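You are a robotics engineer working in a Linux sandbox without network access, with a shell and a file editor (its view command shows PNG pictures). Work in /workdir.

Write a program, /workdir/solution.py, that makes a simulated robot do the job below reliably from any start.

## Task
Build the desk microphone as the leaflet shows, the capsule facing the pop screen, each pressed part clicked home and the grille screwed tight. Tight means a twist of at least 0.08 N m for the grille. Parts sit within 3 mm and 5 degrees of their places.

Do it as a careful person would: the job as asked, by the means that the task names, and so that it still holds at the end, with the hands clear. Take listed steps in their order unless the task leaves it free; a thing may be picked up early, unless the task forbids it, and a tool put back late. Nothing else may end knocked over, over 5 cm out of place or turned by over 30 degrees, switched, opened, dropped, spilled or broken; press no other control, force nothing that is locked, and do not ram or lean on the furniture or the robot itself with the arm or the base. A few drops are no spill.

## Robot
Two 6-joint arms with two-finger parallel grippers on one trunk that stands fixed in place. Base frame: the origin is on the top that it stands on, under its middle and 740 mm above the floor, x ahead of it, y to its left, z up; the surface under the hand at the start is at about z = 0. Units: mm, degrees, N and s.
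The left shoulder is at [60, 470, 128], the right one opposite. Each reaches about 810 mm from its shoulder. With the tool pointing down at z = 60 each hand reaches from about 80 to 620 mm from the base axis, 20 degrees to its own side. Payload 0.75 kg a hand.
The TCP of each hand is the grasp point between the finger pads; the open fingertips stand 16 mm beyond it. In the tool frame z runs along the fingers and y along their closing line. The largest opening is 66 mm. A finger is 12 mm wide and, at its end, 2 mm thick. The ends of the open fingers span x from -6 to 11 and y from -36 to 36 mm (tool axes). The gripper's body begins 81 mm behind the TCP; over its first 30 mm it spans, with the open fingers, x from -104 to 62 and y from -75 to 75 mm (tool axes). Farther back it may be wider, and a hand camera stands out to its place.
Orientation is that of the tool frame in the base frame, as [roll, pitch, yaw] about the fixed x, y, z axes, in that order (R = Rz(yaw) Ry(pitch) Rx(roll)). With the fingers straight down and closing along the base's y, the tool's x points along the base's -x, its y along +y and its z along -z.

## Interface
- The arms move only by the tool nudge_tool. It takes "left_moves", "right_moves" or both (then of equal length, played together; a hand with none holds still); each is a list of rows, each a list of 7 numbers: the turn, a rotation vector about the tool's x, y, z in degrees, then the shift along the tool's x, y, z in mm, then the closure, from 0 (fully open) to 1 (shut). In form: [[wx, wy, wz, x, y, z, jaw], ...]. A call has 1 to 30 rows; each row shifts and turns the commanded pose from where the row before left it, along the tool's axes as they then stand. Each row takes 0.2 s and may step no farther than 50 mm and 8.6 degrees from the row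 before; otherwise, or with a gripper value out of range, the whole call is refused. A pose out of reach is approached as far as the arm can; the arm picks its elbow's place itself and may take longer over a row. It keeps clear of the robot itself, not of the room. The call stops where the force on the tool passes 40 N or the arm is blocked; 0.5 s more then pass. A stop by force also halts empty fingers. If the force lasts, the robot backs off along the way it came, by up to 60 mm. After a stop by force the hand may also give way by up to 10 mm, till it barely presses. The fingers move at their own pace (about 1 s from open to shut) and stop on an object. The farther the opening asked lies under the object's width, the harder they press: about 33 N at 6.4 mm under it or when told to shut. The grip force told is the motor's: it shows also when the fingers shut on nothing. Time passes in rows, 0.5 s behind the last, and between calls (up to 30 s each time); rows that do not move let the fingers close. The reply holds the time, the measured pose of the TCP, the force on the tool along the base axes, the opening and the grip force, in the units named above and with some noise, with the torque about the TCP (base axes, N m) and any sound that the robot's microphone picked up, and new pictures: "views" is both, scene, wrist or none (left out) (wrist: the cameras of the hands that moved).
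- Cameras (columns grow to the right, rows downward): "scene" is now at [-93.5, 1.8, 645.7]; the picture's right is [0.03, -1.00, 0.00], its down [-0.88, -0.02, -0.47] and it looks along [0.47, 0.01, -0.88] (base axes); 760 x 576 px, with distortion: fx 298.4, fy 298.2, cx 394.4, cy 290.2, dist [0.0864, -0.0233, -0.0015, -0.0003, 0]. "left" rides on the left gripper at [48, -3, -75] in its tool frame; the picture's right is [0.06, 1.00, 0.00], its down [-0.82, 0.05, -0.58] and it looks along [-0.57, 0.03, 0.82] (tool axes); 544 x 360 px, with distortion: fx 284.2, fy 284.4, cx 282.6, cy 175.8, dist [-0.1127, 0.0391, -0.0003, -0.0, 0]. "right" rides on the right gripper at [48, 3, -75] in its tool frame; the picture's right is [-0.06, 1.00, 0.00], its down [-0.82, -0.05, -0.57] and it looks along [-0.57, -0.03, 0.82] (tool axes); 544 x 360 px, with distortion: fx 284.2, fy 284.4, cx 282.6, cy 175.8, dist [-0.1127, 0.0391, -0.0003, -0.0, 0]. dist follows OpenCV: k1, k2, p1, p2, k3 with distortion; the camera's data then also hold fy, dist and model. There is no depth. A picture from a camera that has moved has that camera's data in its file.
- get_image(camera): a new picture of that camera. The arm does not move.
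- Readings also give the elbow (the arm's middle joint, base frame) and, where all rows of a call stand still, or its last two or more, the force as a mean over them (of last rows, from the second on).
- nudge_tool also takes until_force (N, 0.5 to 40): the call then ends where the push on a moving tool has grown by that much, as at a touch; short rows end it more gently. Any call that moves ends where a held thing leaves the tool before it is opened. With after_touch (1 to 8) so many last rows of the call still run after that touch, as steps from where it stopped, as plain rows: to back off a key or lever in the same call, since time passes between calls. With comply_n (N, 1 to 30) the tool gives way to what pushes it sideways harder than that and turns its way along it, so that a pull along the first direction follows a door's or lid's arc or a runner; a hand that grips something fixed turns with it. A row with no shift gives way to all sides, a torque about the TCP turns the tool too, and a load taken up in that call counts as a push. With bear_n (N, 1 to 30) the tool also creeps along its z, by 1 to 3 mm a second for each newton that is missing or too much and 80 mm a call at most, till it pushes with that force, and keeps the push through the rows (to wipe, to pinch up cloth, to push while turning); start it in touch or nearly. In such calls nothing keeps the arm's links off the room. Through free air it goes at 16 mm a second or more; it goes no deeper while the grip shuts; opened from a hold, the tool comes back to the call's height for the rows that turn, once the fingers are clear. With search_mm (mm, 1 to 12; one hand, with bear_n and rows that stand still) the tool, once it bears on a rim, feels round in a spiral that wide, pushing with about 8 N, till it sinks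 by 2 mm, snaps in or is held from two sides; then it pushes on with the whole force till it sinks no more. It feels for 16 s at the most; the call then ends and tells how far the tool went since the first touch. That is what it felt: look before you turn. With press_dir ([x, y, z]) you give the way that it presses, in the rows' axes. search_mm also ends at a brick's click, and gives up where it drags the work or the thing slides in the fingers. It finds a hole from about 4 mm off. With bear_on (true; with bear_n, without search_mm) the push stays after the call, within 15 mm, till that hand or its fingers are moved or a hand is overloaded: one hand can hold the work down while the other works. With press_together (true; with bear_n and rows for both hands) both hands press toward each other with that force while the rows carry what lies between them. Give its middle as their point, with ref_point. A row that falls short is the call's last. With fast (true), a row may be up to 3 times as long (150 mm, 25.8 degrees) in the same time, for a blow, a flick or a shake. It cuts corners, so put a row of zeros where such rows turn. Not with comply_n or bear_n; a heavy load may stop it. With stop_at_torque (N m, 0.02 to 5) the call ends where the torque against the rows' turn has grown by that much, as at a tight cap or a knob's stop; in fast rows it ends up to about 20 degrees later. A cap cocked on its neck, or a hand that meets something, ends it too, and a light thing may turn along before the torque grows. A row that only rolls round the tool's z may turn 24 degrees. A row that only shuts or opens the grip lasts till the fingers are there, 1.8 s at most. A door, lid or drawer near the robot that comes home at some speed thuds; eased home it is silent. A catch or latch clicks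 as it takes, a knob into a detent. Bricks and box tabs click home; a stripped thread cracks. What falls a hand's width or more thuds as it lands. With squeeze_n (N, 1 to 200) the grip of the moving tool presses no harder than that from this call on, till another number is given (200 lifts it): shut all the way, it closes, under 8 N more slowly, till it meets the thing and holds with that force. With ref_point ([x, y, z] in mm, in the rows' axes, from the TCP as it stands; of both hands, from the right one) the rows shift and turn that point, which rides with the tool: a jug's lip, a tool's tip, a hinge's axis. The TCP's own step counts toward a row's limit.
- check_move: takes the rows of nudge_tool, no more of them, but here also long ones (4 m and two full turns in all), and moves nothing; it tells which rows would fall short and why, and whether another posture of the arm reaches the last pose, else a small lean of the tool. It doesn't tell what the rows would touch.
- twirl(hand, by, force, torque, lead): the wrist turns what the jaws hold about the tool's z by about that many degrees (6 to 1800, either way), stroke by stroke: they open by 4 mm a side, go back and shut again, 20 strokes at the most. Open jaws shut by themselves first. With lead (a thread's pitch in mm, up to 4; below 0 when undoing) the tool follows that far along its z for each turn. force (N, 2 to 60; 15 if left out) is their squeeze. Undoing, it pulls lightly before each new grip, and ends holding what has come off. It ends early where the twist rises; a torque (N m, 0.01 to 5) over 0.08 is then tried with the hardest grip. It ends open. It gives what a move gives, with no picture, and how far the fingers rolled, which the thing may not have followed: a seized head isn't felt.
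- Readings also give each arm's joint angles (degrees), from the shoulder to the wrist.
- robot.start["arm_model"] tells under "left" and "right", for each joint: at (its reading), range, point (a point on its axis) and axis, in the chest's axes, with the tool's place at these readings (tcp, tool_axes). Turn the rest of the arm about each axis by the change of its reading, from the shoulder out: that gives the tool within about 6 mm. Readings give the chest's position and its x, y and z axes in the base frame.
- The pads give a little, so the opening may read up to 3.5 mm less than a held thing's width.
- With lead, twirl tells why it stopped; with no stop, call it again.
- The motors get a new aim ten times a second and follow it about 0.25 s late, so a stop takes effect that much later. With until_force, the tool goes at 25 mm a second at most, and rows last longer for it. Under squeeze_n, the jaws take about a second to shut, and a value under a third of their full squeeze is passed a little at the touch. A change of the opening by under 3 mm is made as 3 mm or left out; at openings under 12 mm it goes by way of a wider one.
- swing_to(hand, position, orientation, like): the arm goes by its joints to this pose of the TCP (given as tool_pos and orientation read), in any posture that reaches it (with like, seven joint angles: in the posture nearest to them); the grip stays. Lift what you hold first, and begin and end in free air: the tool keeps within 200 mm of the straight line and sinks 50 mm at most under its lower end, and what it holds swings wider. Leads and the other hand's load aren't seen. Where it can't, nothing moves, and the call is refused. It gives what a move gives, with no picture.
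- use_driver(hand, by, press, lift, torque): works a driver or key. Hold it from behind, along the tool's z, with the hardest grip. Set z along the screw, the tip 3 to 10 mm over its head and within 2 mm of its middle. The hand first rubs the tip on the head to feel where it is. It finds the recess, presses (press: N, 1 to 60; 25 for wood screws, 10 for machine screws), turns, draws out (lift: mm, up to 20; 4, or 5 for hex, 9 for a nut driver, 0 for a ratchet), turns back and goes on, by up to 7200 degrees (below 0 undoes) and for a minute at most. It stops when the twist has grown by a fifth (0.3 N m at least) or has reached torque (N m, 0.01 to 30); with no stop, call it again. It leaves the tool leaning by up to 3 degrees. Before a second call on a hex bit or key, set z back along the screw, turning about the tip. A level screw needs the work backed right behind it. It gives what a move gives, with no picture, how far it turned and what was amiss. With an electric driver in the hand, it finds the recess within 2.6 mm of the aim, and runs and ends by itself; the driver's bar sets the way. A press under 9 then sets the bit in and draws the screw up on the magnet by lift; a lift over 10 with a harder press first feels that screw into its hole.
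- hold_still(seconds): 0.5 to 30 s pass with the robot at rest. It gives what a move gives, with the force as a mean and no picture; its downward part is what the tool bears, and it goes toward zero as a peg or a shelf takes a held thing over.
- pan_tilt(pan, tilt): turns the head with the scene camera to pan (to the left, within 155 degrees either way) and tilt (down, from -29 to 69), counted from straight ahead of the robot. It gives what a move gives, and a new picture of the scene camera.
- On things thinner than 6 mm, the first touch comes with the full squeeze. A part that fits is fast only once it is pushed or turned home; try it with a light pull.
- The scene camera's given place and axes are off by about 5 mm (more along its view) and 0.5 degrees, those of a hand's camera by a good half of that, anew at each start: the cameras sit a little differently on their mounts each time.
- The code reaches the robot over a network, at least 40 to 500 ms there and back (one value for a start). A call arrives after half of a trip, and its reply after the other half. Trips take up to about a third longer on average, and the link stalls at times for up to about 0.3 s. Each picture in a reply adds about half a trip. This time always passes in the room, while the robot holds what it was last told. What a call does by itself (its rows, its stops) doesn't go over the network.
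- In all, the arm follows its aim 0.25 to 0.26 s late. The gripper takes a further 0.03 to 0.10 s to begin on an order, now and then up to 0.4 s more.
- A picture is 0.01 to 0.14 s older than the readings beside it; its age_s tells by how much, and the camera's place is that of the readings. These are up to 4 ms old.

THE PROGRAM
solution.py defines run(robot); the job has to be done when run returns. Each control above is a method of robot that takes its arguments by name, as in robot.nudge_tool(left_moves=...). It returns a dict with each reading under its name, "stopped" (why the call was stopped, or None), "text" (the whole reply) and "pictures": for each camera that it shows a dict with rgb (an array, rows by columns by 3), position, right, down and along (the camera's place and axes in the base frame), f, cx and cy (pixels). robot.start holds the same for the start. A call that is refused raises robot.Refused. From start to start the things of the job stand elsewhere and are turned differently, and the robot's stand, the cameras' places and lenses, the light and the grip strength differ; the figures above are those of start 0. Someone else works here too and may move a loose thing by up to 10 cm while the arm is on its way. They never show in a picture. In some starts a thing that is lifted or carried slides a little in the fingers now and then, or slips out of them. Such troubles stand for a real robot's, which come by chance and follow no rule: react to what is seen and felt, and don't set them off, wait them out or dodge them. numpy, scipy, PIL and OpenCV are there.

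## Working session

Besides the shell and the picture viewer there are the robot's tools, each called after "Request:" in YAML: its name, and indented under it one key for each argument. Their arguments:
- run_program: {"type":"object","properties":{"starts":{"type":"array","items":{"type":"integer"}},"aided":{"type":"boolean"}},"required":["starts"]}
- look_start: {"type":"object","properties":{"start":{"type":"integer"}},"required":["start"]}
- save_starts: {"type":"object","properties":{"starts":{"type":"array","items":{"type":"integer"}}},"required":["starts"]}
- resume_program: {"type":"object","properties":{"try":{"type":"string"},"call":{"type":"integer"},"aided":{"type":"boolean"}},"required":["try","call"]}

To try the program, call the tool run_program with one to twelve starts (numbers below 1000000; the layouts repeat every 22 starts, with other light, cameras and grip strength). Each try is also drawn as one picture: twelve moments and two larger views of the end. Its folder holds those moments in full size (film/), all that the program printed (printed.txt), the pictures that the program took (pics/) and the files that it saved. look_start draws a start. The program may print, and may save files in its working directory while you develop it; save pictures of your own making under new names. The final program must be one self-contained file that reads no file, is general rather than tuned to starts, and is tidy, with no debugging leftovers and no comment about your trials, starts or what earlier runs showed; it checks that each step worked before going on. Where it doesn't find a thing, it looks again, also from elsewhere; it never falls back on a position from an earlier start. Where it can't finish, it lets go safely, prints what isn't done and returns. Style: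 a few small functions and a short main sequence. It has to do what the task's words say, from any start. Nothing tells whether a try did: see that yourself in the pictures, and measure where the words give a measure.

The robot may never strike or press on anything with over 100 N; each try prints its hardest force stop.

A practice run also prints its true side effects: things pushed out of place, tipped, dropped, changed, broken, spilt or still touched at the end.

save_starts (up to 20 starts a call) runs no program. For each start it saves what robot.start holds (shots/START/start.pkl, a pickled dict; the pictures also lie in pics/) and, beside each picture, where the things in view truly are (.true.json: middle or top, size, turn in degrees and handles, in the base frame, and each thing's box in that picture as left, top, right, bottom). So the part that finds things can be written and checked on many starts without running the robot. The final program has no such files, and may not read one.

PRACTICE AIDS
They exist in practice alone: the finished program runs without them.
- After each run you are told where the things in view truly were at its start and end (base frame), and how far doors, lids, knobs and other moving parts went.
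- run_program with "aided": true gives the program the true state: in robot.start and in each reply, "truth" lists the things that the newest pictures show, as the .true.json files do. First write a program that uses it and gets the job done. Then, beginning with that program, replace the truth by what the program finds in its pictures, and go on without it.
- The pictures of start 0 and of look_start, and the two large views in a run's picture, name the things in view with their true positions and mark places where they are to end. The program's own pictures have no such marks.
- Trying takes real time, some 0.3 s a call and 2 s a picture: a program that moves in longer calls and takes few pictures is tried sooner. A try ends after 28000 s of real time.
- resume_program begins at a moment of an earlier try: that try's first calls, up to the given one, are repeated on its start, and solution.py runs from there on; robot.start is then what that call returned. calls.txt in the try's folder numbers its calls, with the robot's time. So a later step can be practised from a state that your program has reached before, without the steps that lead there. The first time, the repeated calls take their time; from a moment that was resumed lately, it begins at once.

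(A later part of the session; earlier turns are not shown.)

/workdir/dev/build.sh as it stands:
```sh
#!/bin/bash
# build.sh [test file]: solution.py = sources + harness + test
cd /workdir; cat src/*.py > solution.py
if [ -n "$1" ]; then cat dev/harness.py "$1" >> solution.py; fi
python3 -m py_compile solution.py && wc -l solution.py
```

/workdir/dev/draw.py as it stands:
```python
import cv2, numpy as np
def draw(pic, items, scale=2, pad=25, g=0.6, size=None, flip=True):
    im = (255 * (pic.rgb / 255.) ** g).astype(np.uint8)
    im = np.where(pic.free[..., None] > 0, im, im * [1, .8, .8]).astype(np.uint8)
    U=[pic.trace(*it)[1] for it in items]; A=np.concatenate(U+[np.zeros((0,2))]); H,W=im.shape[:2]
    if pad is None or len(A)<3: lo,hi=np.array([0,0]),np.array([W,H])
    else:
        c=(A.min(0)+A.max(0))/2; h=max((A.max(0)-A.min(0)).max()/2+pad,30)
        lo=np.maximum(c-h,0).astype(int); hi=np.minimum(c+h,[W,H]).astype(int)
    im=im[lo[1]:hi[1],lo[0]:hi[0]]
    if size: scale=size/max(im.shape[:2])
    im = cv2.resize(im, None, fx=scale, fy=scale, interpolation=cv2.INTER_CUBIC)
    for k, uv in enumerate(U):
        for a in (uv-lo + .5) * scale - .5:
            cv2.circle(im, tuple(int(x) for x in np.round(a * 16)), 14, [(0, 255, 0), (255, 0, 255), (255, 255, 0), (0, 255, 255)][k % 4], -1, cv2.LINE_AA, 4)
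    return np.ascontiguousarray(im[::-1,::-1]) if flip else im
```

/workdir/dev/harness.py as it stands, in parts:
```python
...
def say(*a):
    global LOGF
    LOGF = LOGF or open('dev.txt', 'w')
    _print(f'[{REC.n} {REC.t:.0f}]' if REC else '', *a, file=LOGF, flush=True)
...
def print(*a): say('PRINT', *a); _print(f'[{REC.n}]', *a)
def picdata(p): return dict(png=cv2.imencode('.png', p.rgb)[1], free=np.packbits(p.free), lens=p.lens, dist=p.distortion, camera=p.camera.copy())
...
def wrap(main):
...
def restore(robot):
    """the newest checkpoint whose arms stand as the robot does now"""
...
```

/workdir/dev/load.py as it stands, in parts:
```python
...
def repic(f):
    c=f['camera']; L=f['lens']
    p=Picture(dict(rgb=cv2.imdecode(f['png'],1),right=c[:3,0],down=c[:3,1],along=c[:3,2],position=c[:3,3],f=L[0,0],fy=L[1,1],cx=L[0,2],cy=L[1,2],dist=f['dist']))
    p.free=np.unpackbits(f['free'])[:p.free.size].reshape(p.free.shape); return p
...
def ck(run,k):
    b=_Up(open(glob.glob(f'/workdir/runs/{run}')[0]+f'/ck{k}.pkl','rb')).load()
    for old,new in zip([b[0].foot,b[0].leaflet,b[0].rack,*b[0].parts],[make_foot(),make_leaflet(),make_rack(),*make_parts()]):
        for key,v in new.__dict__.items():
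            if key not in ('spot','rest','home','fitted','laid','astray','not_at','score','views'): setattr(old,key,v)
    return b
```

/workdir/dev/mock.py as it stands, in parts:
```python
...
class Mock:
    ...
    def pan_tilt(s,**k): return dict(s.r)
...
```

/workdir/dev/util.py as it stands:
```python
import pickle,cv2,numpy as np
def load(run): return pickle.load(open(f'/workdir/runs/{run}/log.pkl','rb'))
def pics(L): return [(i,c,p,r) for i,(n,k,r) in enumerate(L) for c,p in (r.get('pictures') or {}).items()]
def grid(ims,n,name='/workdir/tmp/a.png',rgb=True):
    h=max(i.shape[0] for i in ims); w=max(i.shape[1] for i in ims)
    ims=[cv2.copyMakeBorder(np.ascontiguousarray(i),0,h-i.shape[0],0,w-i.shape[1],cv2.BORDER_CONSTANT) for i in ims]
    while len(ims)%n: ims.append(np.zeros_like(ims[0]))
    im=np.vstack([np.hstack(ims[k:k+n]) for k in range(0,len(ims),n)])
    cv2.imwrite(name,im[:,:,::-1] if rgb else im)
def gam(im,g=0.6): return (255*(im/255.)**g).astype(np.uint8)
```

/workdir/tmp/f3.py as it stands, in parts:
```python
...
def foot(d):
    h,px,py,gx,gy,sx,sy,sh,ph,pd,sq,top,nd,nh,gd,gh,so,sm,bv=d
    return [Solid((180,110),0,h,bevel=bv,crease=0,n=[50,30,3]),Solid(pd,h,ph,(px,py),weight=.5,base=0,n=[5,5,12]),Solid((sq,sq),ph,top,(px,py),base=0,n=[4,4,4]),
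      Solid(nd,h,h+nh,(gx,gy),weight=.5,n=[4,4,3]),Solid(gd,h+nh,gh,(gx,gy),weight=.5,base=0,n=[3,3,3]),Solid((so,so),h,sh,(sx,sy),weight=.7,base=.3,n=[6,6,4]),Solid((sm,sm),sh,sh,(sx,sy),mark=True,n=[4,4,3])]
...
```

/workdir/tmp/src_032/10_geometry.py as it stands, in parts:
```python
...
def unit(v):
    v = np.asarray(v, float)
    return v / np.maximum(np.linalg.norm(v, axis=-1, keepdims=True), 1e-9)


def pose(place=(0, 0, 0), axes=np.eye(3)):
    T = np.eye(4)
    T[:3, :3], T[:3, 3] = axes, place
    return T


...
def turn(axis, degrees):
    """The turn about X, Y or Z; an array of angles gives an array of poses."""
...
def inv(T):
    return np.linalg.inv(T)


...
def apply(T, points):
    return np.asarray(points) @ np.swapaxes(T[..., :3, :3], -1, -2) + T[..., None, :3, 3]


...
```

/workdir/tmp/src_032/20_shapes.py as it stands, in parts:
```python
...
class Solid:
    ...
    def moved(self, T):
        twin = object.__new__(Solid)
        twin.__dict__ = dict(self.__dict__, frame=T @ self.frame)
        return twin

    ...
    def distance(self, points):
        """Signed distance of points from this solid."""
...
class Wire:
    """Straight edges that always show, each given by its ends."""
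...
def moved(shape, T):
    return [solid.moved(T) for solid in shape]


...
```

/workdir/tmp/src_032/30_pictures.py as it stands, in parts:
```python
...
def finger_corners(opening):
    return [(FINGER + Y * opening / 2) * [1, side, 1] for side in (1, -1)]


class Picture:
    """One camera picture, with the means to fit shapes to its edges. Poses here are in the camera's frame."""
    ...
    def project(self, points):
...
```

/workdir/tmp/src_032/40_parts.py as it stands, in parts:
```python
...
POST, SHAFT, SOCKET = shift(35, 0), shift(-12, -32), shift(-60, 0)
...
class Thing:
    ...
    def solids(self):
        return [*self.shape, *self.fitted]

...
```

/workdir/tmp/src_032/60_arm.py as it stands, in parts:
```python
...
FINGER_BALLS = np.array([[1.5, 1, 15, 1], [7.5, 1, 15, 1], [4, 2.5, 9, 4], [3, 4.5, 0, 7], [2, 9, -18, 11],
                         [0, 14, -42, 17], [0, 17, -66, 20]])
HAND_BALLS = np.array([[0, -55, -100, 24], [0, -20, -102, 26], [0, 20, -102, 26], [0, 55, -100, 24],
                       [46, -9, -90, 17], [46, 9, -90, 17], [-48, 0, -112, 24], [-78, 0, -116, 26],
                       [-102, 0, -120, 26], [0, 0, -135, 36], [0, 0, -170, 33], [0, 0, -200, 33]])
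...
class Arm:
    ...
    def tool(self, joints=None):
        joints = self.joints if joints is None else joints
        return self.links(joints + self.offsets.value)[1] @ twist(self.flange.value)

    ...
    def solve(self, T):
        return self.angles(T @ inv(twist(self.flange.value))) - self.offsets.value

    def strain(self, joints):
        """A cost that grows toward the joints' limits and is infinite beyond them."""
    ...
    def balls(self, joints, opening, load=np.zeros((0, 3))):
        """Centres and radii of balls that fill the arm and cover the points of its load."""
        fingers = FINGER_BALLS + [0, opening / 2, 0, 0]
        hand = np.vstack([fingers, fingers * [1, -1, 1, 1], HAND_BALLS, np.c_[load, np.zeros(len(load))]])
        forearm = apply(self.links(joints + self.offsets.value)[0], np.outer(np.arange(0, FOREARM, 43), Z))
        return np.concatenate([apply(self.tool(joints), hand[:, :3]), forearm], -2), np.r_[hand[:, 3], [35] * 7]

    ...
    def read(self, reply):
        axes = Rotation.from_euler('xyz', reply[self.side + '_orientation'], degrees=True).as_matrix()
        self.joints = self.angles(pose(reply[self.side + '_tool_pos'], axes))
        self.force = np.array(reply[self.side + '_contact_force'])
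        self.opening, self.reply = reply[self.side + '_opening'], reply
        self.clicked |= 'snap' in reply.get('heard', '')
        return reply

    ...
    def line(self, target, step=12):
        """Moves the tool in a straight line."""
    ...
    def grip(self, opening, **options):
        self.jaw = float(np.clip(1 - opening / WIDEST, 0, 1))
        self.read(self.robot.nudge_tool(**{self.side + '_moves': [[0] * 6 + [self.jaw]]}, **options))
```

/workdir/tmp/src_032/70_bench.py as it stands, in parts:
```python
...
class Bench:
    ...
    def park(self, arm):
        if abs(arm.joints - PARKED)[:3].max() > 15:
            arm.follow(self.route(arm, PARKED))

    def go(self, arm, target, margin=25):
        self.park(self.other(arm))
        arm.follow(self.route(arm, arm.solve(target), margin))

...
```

```bash
cd /workdir && cat > tmp/s3.py <<'EOF'
exec(open('/workdir/dev/load.py').read())
run=sys.argv[1]; k=int(sys.argv[2]); calls=eval(sys.argv[3]); side=sys.argv[4]
b,_,n,t=ck(run,k); C=pickle.load(open(f'/workdir/runs/{run}/calls.pkl','rb'))
arm=b.arms[side=='right']
sol=[s for s in moved(b.foot.solids(),b.foot.pose()) if not s.mark]
print('foot',b.foot.spot.value,'mic',(b.foot.pose()@POST)[:3,3])
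for c in calls:
    r=C[c-1][2]
    if side+'_tool_pos' not in r: continue
    arm.read(r); F=arm.force; M=np.array(r[side+'_moment'])*1000
    if np.linalg.norm(F)<6: continue
    T=arm.tool(); r0=np.cross(F,M)/(F@F)
    s=np.arange(-150,150,1.)[:,None]; pts=T[:3,3]+r0+s*unit(F)
    d=np.min([x.distance(pts) for x in sol],0)
    ins=np.where(d<=max(d.min(),0)+.5)[0]; p=pts[ins[-1]]
    cen,rad=arm.balls(arm.joints,arm.opening)
    D=np.array([s.distance(cen)-rad for s in sol])
    print(c,'F',F,'pitch',round(F@M/(F@F),1),'dmin',d.min().round(1),'base',p.round(),'tool',apply(inv(T),[p])[0].round(),'Ftool',(T[:3,:3].T@unit(F)).round(2),'gap',D.min().round(),D.min(0).argmin())
EOF
python3 tmp/s3.py 032_start59 10 "[657,660,661,671,672,673,674,675,689,703,704,719,720,732,733,734,746,747,762]" right; for s in 57 60; do sed -n '/==== 10/,$p' runs/032_start$s/dev.txt | cut -c1-170 | grep "settle off\|  press [0-9]\|SOUND\|PRINT\|plan" | head -24; done
```

```text
foot [217.91  -0.71 -96.58   0.     0.     0.  ] mic [213.9  -35.48   0.  ]
657 F [7.  1.  3.9] pitch 2.3 dmin -7.4 base [239. -34. 164.] tool [ 10. -66. -67.] Ftool [ 0.18  0.63 -0.76] gap 11.0 14
660 F [ 5.3 -0.7  3.9] pitch 7.1 dmin -13.7 base [239. -37. 154.] tool [ 14. -70. -71.] Ftool [ 0.23  0.4  -0.89] gap 11.0 14
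661 F [11.   2.5  5.6] pitch -0.3 dmin -6.5 base [239. -32. 156.] tool [ 15. -65. -69.] Ftool [ 0.17  0.68 -0.71] gap 10.0 14
671 F [ 6.9 -2.7  2.6] pitch 19.8 dmin -13.1 base [234. -50. 170.] tool [ 25. -82. -81.] Ftool [-0.1   0.25 -0.96] gap 10.0 14
672 F [10.4 -4.   3.5] pitch -4.7 dmin -4.8 base [238. -30. 148.] tool [  6. -64. -63.] Ftool [-0.12  0.27 -0.96] gap 11.0 14
673 F [ 9.1 -1.2  5.4] pitch 1.2 dmin -7.6 base [237. -44. 164.] tool [ 15. -75. -77.] Ftool [ 0.14  0.43 -0.89] gap 8.0 14
674 F [ 7.2 -4.9  7.4] pitch 4.5 dmin -6.3 base [224. -58. 166.] tool [ 19. -95. -75.] Ftool [ 0.27  0.03 -0.96] gap 10.0 14
675 F [ 8.9 -4.3  7.1] pitch 3.7 dmin -7.0 base [234. -50. 164.] tool [ 16. -82. -77.] Ftool [ 0.19  0.15 -0.97] gap 10.0 14
689 F [10.3 -1.8  5.9] pitch 3.7 dmin -5.2 base [239. -30. 160.] tool [ 12. -64. -66.] Ftool [ 0.09  0.4  -0.91] gap 10.0 14
703 F [ 8.5 -3.2  3.3] pitch 6.9 dmin -8.7 base [239. -33. 165.] tool [ 15. -65. -71.] Ftool [-0.1   0.26 -0.96] gap 8.0 14
704 F [ 9.4 -4.8  7.4] pitch 6.3 dmin -10.3 base [238. -41. 170.] tool [ 18. -72. -77.] Ftool [ 0.16  0.14 -0.98] gap 8.0 14
719 F [ 8.7 -4.2  4. ] pitch 0.8 dmin -10.3 base [237. -43. 167.] tool [ 20. -75. -82.] Ftool [-0.11  0.17 -0.98] gap 7.0 14
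720 F [10.6 -2.1  8.2] pitch 15.6 dmin -8.4 base [237. -26. 170.] tool [ 27. -61. -73.] Ftool [ 0.19  0.36 -0.91] gap 7.0 14
732 F [ 9.4 -3.4  6.6] pitch 2.3 dmin -14.3 base [238. -40. 176.] tool [ 14. -70. -79.] Ftool [ 0.09  0.26 -0.96] gap 5.0 14
733 F [ 8.8 -2.9  7.5] pitch 6.5 dmin -14.8 base [236. -45. 179.] tool [ 18. -74. -84.] Ftool [ 0.18  0.26 -0.95] gap 4.0 14
734 F [10.4 -2.   7.9] pitch 3.7 dmin -7.1 base [238. -34. 165.] tool [ 13. -65. -74.] Ftool [ 0.16  0.37 -0.92] gap 5.0 14
746 F [ 9.9 -0.1  4.4] pitch 10.4 dmin -6.3 base [237. -26. 161.] tool [ 10. -62. -68.] Ftool [-0.03  0.55 -0.83] gap 5.0 14
747 F [11.4  4.5  6.8] pitch -0.7 dmin -6.4 base [234. -21. 163.] tool [ 14. -57. -68.] Ftool [ 0.2   0.75 -0.63] gap 0.0 14
762 F [ 6.7 -6.   3.2] pitch -1.3 dmin -11.9 base [228. -55. 168.] tool [ 15. -91. -81.] Ftool [-0.2  -0.09 -0.98] gap 6.0 14
[630 1046]   plan 22.2 right w14 tip 91 tilt 45 46 [ 65.  26. 103. -22.  95. -20.] [ 66.  60.  44.  39.  57. -79.] to [249. 173.  19.]
[635 1065]       settle off [ 0.07 -0.29  0.82] rot [-0.2 -0.2  0.3] F [ 0.8  3.4 -1.5] op 30.0
[644 1085]       settle off [ 1.36 -0.83 -0.24] rot [ 0.6 -0.2  0.3] F [0.8 0.6 0.5] op 12.9
[645 1087]       settle off [-0.78 -1.69 -3.44] rot [-0.3  0.2 -0. ] F [-3.4 -6.7  1.2] op 12.9
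[646 1090]       settle off [0.58 0.7  0.67] rot [ 0.1 -0.1 -0. ] F [0.8 1.7 1.2] op 12.9
[646 1090]     press 4
[671 1114]   plan 12.0 left w7 tip None tilt 36 55 [59. 38. 83. -1. 95.  1.] [104.  15. 117. -71.  56. 124.] to [119.  42.  84.]
[676 1132]       settle off [ 1.21 -0.95  2.1 ] rot [-0.2 -0.1  0.2] F [ 2.9 -5.   0.3] op 23.0
[677 1134]       settle off [ 0.6  -1.41  2.16] rot [-0.  -0.5 -0.2] F [ 3.8 -6.5  3.1] op 23.0
[678 1136]       settle off [ 0.61 -1.22  2.13] rot [-0.1 -0.7 -0.1] F [ 3.7 -7.5  4.3] op 23.0
[679 1139]       settle off [ 0.47 -1.69  2.1 ] rot [ 0.1 -0.1  0. ] F [ 3.5 -7.1  5.7] op 23.0
[680 1141]       settle off [ 0.29 -1.62  2.15] rot [ 0.1 -0.5  0. ] F [ 4.2 -9.2  5.8] op 23.0
[681 1143]       settle off [-0.12 -1.41  2.17] rot [ 0.1 -0.4  0.1] F [  3.6 -10.6   6.8] op 23.0
[694 1168]       settle off [ 0.4   0.18 -0.28] rot [-0.2 -0.2  0.1] F [-0.9 -0.1  0.8] op 5.6
[694 1168]     press 16.7
[706 1181]       settle off [-0.78 -0.97  0.92] rot [-0.1  0.  -0.4] F [-1.6 -1.3  0.6] op 5.6
[707 1184]       settle off [-0.27  0.29 -0.69] rot [-0.1  0.1  0.2] F [-0.8 -1.2  0.3] op 5.6
[707 1184]     press 16.3
[719 1198]       settle off [-0.26 -0.99  0.25] rot [-0.2  0.2 -0.6] F [-0.2 -0.5 -0.1] op 5.9
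[720 1200]       settle off [ 0.04 -0.03  0.24] rot [0.1 0.2 0.3] F [-0.1 -0.2  1. ] op 5.9
[720 1200]     press 17.2
[732 1215]       settle off [-0.56  0.11  0.54] rot [-0.1  0.1 -0.6] F [-0.1 -0.8 -0.4] op 5.9
[733 1217]       settle off [0.17 0.54 0.63] rot [-0.2  0.3  0.3] F [-0.5 -0.5  0.1] op 5.9
[734 1220]       settle off [ 0.03  0.49 -0.25] rot [ 0.1  0.1 -0.1] F [ 0.4 -1.   1.6] op 5.9
[660 1215]   plan 6.4 right w7 tip None tilt 65 65 [  4.  16. 125.  47.  92.  34.] [55. 44. 70. 67. 86. 69.] to [186.  50.  97.]
[665 1228]       settle off [ 0.1   1.03 -0.64] rot [-0.4 -0.3 -0.2] F [ 3.2  0.1 -1.1] op 23.1
[666 1230]       settle off [ 0.59 -0.99  1.33] rot [0.5 0.1 0. ] F [ 3.2 -0.4 -1.3] op 23.1
[667 1233]       settle off [-1.01 -0.   -1.08] rot [-0.2 -0.1  0. ] F [ 3.8  0.6 -1.3] op 23.1
[668 1235]       settle off [ 0.09 -0.63  0.24] rot [0.1 0.1 0. ] F [ 4.2 -0.2 -1.5] op 23.1
[680 1257]       settle off [ 3.18  0.27 -0.02] rot [-0.2 -0.1 -0.1] F [ 7.4 -3.1  5.2] op 5.7
[681 1259]       settle off [ 2.04 -0.68 -1.01] rot [-0.2 -0.1  0.2] F [12.2 -1.2  7.7] op 5.7
[681 1259]     press 16.0
[692 1272]       settle off [ 1.65 -0.19 -0.68] rot [-0.1  0.3  0.1] F [10.  -0.5  4.9] op 5.7
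[693 1274]       settle off [-0.51 -0.86  0.14] rot [ 0.4 -0.4 -0.2] F [ 8.2 -4.7  2.3] op 5.7
[694 1276]       settle off [2.47 0.78 0.16] rot [-0.4 -0.2 -0.1] F [10.7 -3.2  4.3] op 5.7
[695 1279]       settle off [0.02 0.5  0.82] rot [-0.2  0.3  0.2] F [11.8 -3.3  7.2] op 5.7
[695 1279]     press 17.8
[707 1294]       settle off [-0.28  0.6   3.03] rot [ 0.3 -0.3 -0.3] F [ 8.1 -0.2  3.1] op 5.7
[708 1296]       settle off [-0.42  1.01  2.87] rot [-0.5  0.6  0.9] F [10.   1.3  6.6] op 5.7
[708 1296]     press 19.9
[722 1313]       settle off [-0.32  2.01  7.08] rot [-0.3  0.2 -0.1] F [9.3 1.2 3.1] op 5.7
[723 1316]       settle off [-0.23  1.07  6.33] rot [-0.6  0.5  0.8] F [9.4 5.3 7.3] op 5.7
[723 1316]     press 23.3
[737 1332]       settle off [0.19 0.69 7.95] rot [ 0.1  0.3 -0.3] F [10.1  0.   5.3] op 5.7
[738 1335]       settle off [0.02 1.08 6.27] rot [-0.4  0.3  0.4] F [10.1  0.8  7.4] op 5.7
[738 1335]     press 23.3
[751 1351]       settle off [0.5  2.23 9.3 ] rot [-0.3  0.1 -0.7] F [9.4 6.  3.9] op 5.7
[752 1353]       settle off [ 1.79 -0.99  6.8 ] rot [-0.4  0.   0.6] F [10.4  4.3  7.7] op 5.7
```

View /workdir/runs/032_start59/film/10_1152s.png

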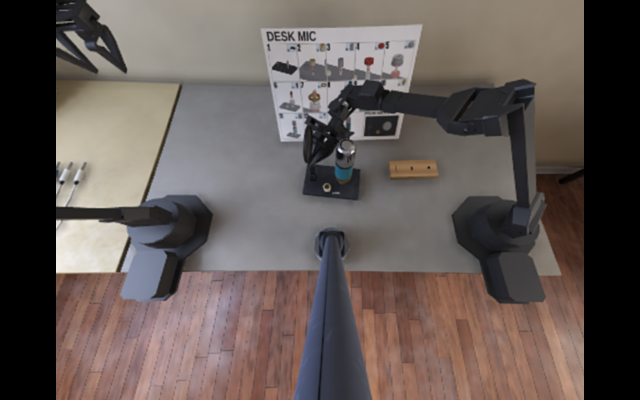

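```bash
cd /workdir && cat > dev/t6.py <<'EOF'
def main(robot):
    bench, k = restore(robot)
    arm = bench.arms[1]; out = []
    bench.park(bench.arms[0])
    for i, roll in enumerate((0, 90, 180, -90)):
        T = pose((110, 70, 470)) @ turn(X, -115) @ turn(Z, roll)
        j = arm.solve(T); say(j, arm.strain(j))
        if not np.isfinite(arm.strain(j)): continue
        bench.go(arm, T)
        for o in (66, 0):
            arm.grip(o)
            p = Picture(robot.pan_tilt(pan=0, tilt=38)['pictures']['scene'])
            out.append((picdata(p), arm.tool(), arm.opening, arm.balls(arm.joints, arm.opening)))
    pickle.dump(out, open('hand.pkl', 'wb'))
run = wrap(main)
EOF
dev/build.sh dev/t6.py; grep -n "==== 0" runs/032_start59/dev.txt
```

```text
1913 solution.py
44:[32 64] ==== 0 gain knob
```

Request:
resume_program:
  try: "032_start59"
  call: 32

```text
start 59: the program ran to its end; ended at 97 s after 19 calls; force stops 0; side effects: none; picture: runs/033_start59/film.png
truly, at the start (base frame, mm): microphone foot middle [212.0, 1.0, 37.0], turned -95.0 degrees; stem tube middle [38.0, -91.0, 15.0], turned -23.0 degrees; rubber damper middle [312.0, 157.0, 6.0], turned -166.0 degrees; brass band middle [36.0, 256.0, 5.0], turned -18.0 degrees; body sleeve middle [322.0, -34.0, 32.0], turned -17.0 degrees; gain knob middle [44.0, -148.0, 9.0], turned -9.0 degrees; bottom cup middle [119.0, 233.0, 13.0], turned 24.0 degrees; circuit board middle [257.0, -211.0, 37.0], turned -88.0 degrees; capsule deck middle [371.0, -292.0, 12.0], turned -84.0 degrees; capsule middle [140.0, -142.0, 6.0], turned 170.0 degrees; grille middle [11.0, -217.0, 25.0], turned 4.0 degrees; pop screen middle [260.0, -315.0, 109.0], turned -88.0 degrees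; parts rack middle [258.0, -265.0, 10.0], turned -88.0 degrees
truly, at the end (base frame, mm): microphone foot middle [212.0, 1.0, 37.0], turned -95.0 degrees; stem tube middle [38.0, -91.0, 15.0], turned -23.0 degrees; rubber damper middle [312.0, 157.0, 6.0], turned -166.0 degrees; brass band middle [36.0, 256.0, 5.0], turned -18.0 degrees; body sleeve middle [322.0, -34.0, 32.0], turned -17.0 degrees; gain knob middle [44.0, -148.0, 9.0], turned -9.0 degrees; bottom cup middle [119.0, 233.0, 13.0], turned 24.0 degrees; circuit board middle [257.0, -211.0, 37.0], turned -88.0 degrees; capsule deck middle [371.0, -292.0, 12.0], turned -84.0 degrees; capsule middle [140.0, -142.0, 6.0], turned 170.0 degrees; grille middle [11.0, -217.0, 25.0], turned 4.0 degrees; pop screen middle [260.0, -315.0, 109.0], turned -88.0 degrees
calls 51 time 97.0 cpu 1
```

```bash
cd /workdir && cat runs/033_start59/dev.txt | head; cat > tmp/s4.py <<'EOF'
exec(open('/workdir/dev/load.py').read())
H=pickle.load(open(sys.argv[1]+'/hand.pkl','rb')); ims=[]
b=ck('032_start59',0)[0]; arm=b.arms[1]
for d,T,op,(cen,rad) in H:
    p=repic(d); V=inv(p.camera); S=3
    fingers = FINGER_BALLS + [0, op / 2, 0, 0]
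    hand = np.vstack([fingers, fingers * [1, -1, 1, 1], HAND_BALLS]) if len(sys.argv)<3 else eval(sys.argv[2])
    im=cv2.resize(((p.rgb/255.)**.7*255).astype(np.uint8),None,fx=S,fy=S,interpolation=cv2.INTER_CUBIC)
    c=apply(V@T,hand[:,:3]); uv=p.project(c)
    for (u,v),r,z in zip(uv,hand[:,3],np.linalg.norm(c,axis=1)): cv2.circle(im,(int((u+.5)*S),int((v+.5)*S)),int(r*p.lens[0,0]/z*S),(0,255,0),1,cv2.LINE_AA)
    for ax,col in zip(np.eye(3),((255,0,0),(255,255,0),(0,128,255))):
        a,bb=p.project(apply(V@T,[[0,0,0],ax*30]))*S; cv2.line(im,tuple(a.astype(int)),tuple(bb.astype(int)),col,1)
    m=(p.project(apply(V@T,[[0,0,-70]]))[0]*S).astype(int)
    ims.append(im[max(m[1]-380,0):m[1]+380,max(m[0]-380,0):m[0]+380])
grid(ims,2)
EOF
python3 tmp/s4.py runs/033_start59
```

```text
[32 64] restored /workdir/runs/032_start59/ck0.pkl
[32 64] [ 82.6    7.26  55.92   8.34  52.96 -96.98] 0.24932965877790225
[36 73]     grip 66 -> 66.0 0.1
[38 76]     grip 0 -> 0.0 23.7
[39 77] [82.73  6.98 56.53  8.25 52.52 -6.92] 0.01509741226079699
[42 84]     grip 66 -> 66.0 0.1
[44 86]     grip 0 -> 0.0 25.0
[45 88] [82.92  7.13 56.16  7.88 52.7  83.42] 0.18665450500397618
[48 93]     grip 66 -> 65.6 0.0
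[50 96]     grip 0 -> 0.0 25.8
```

View /workdir/tmp/a.png

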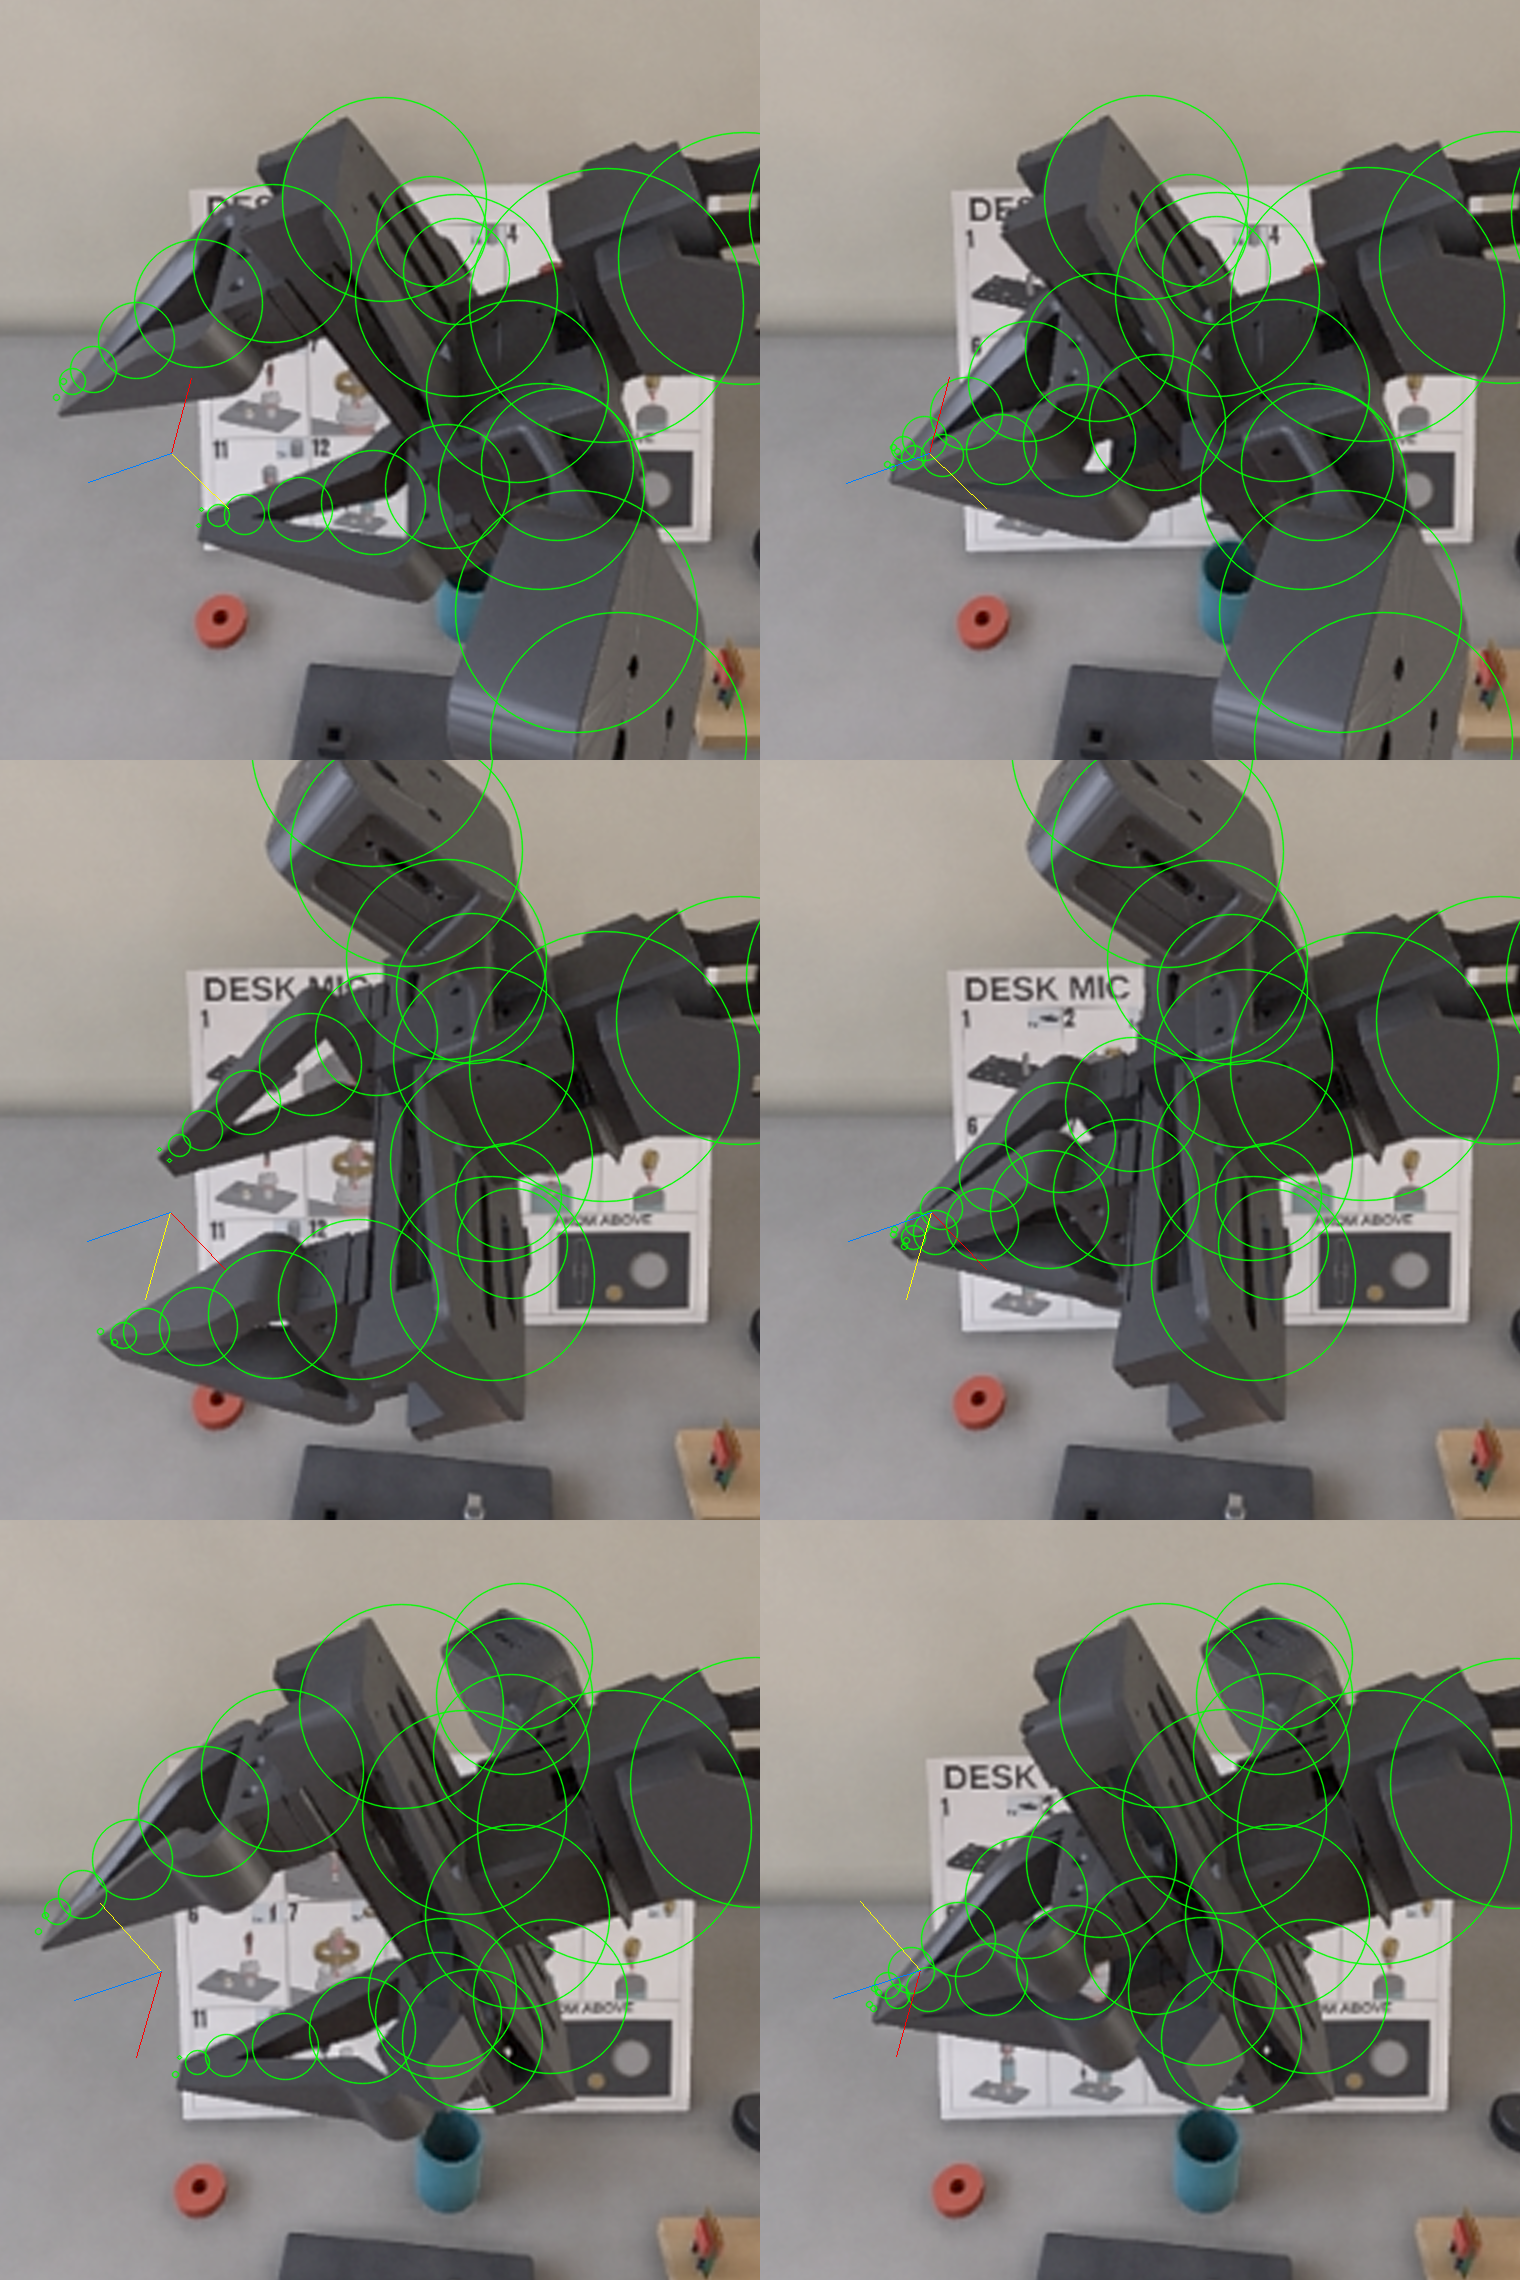

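```bash
cd /workdir && cat > tmp/s5.py <<'EOF'
exec(open('/workdir/dev/load.py').read())
H=pickle.load(open('runs/033_start59/hand.pkl','rb')); ims=[]; S=3
V=[]
for d,T,op,_ in H:
    p=repic(d); M=inv(p.camera)@T
    m=(p.project(apply(M,[[0,0,-70]]))[0]*S).astype(int); o=np.maximum(m-380,0)
    edges=[Wire([(c[k], c[k + 1]) for c in finger_corners(op) for k in (0,1,2,3)])]
    V.append((p,M,o,op))
pickle.dump([(M,o,op) for p,M,o,op in V],open('tmp/s5.pkl','wb'))
k=int(sys.argv[1]); p,M,o,op=V[k]; Z2=6
im=cv2.resize(((p.rgb/255.)**.55*255).astype(np.uint8),None,fx=Z2,fy=Z2,interpolation=cv2.INTER_CUBIC)
o2=o*2; im=im[o2[1]:o2[1]+1400,o2[0]:o2[0]+1400].copy()
for g in range(0,1400,100):
    for h in range(0,1400,100): cv2.drawMarker(im,(g,h),(255,0,0),0,6)
    cv2.putText(im,str(g),(g,14),0,.5,(255,0,0)); cv2.putText(im,str(g),(0,g),0,.5,(255,0,0))
cv2.imwrite(f'tmp/v{k}.png',im[...,::-1])
EOF
for k in 0 2 4; do python3 tmp/s5.py $k; done
```

```text
(no output)
```

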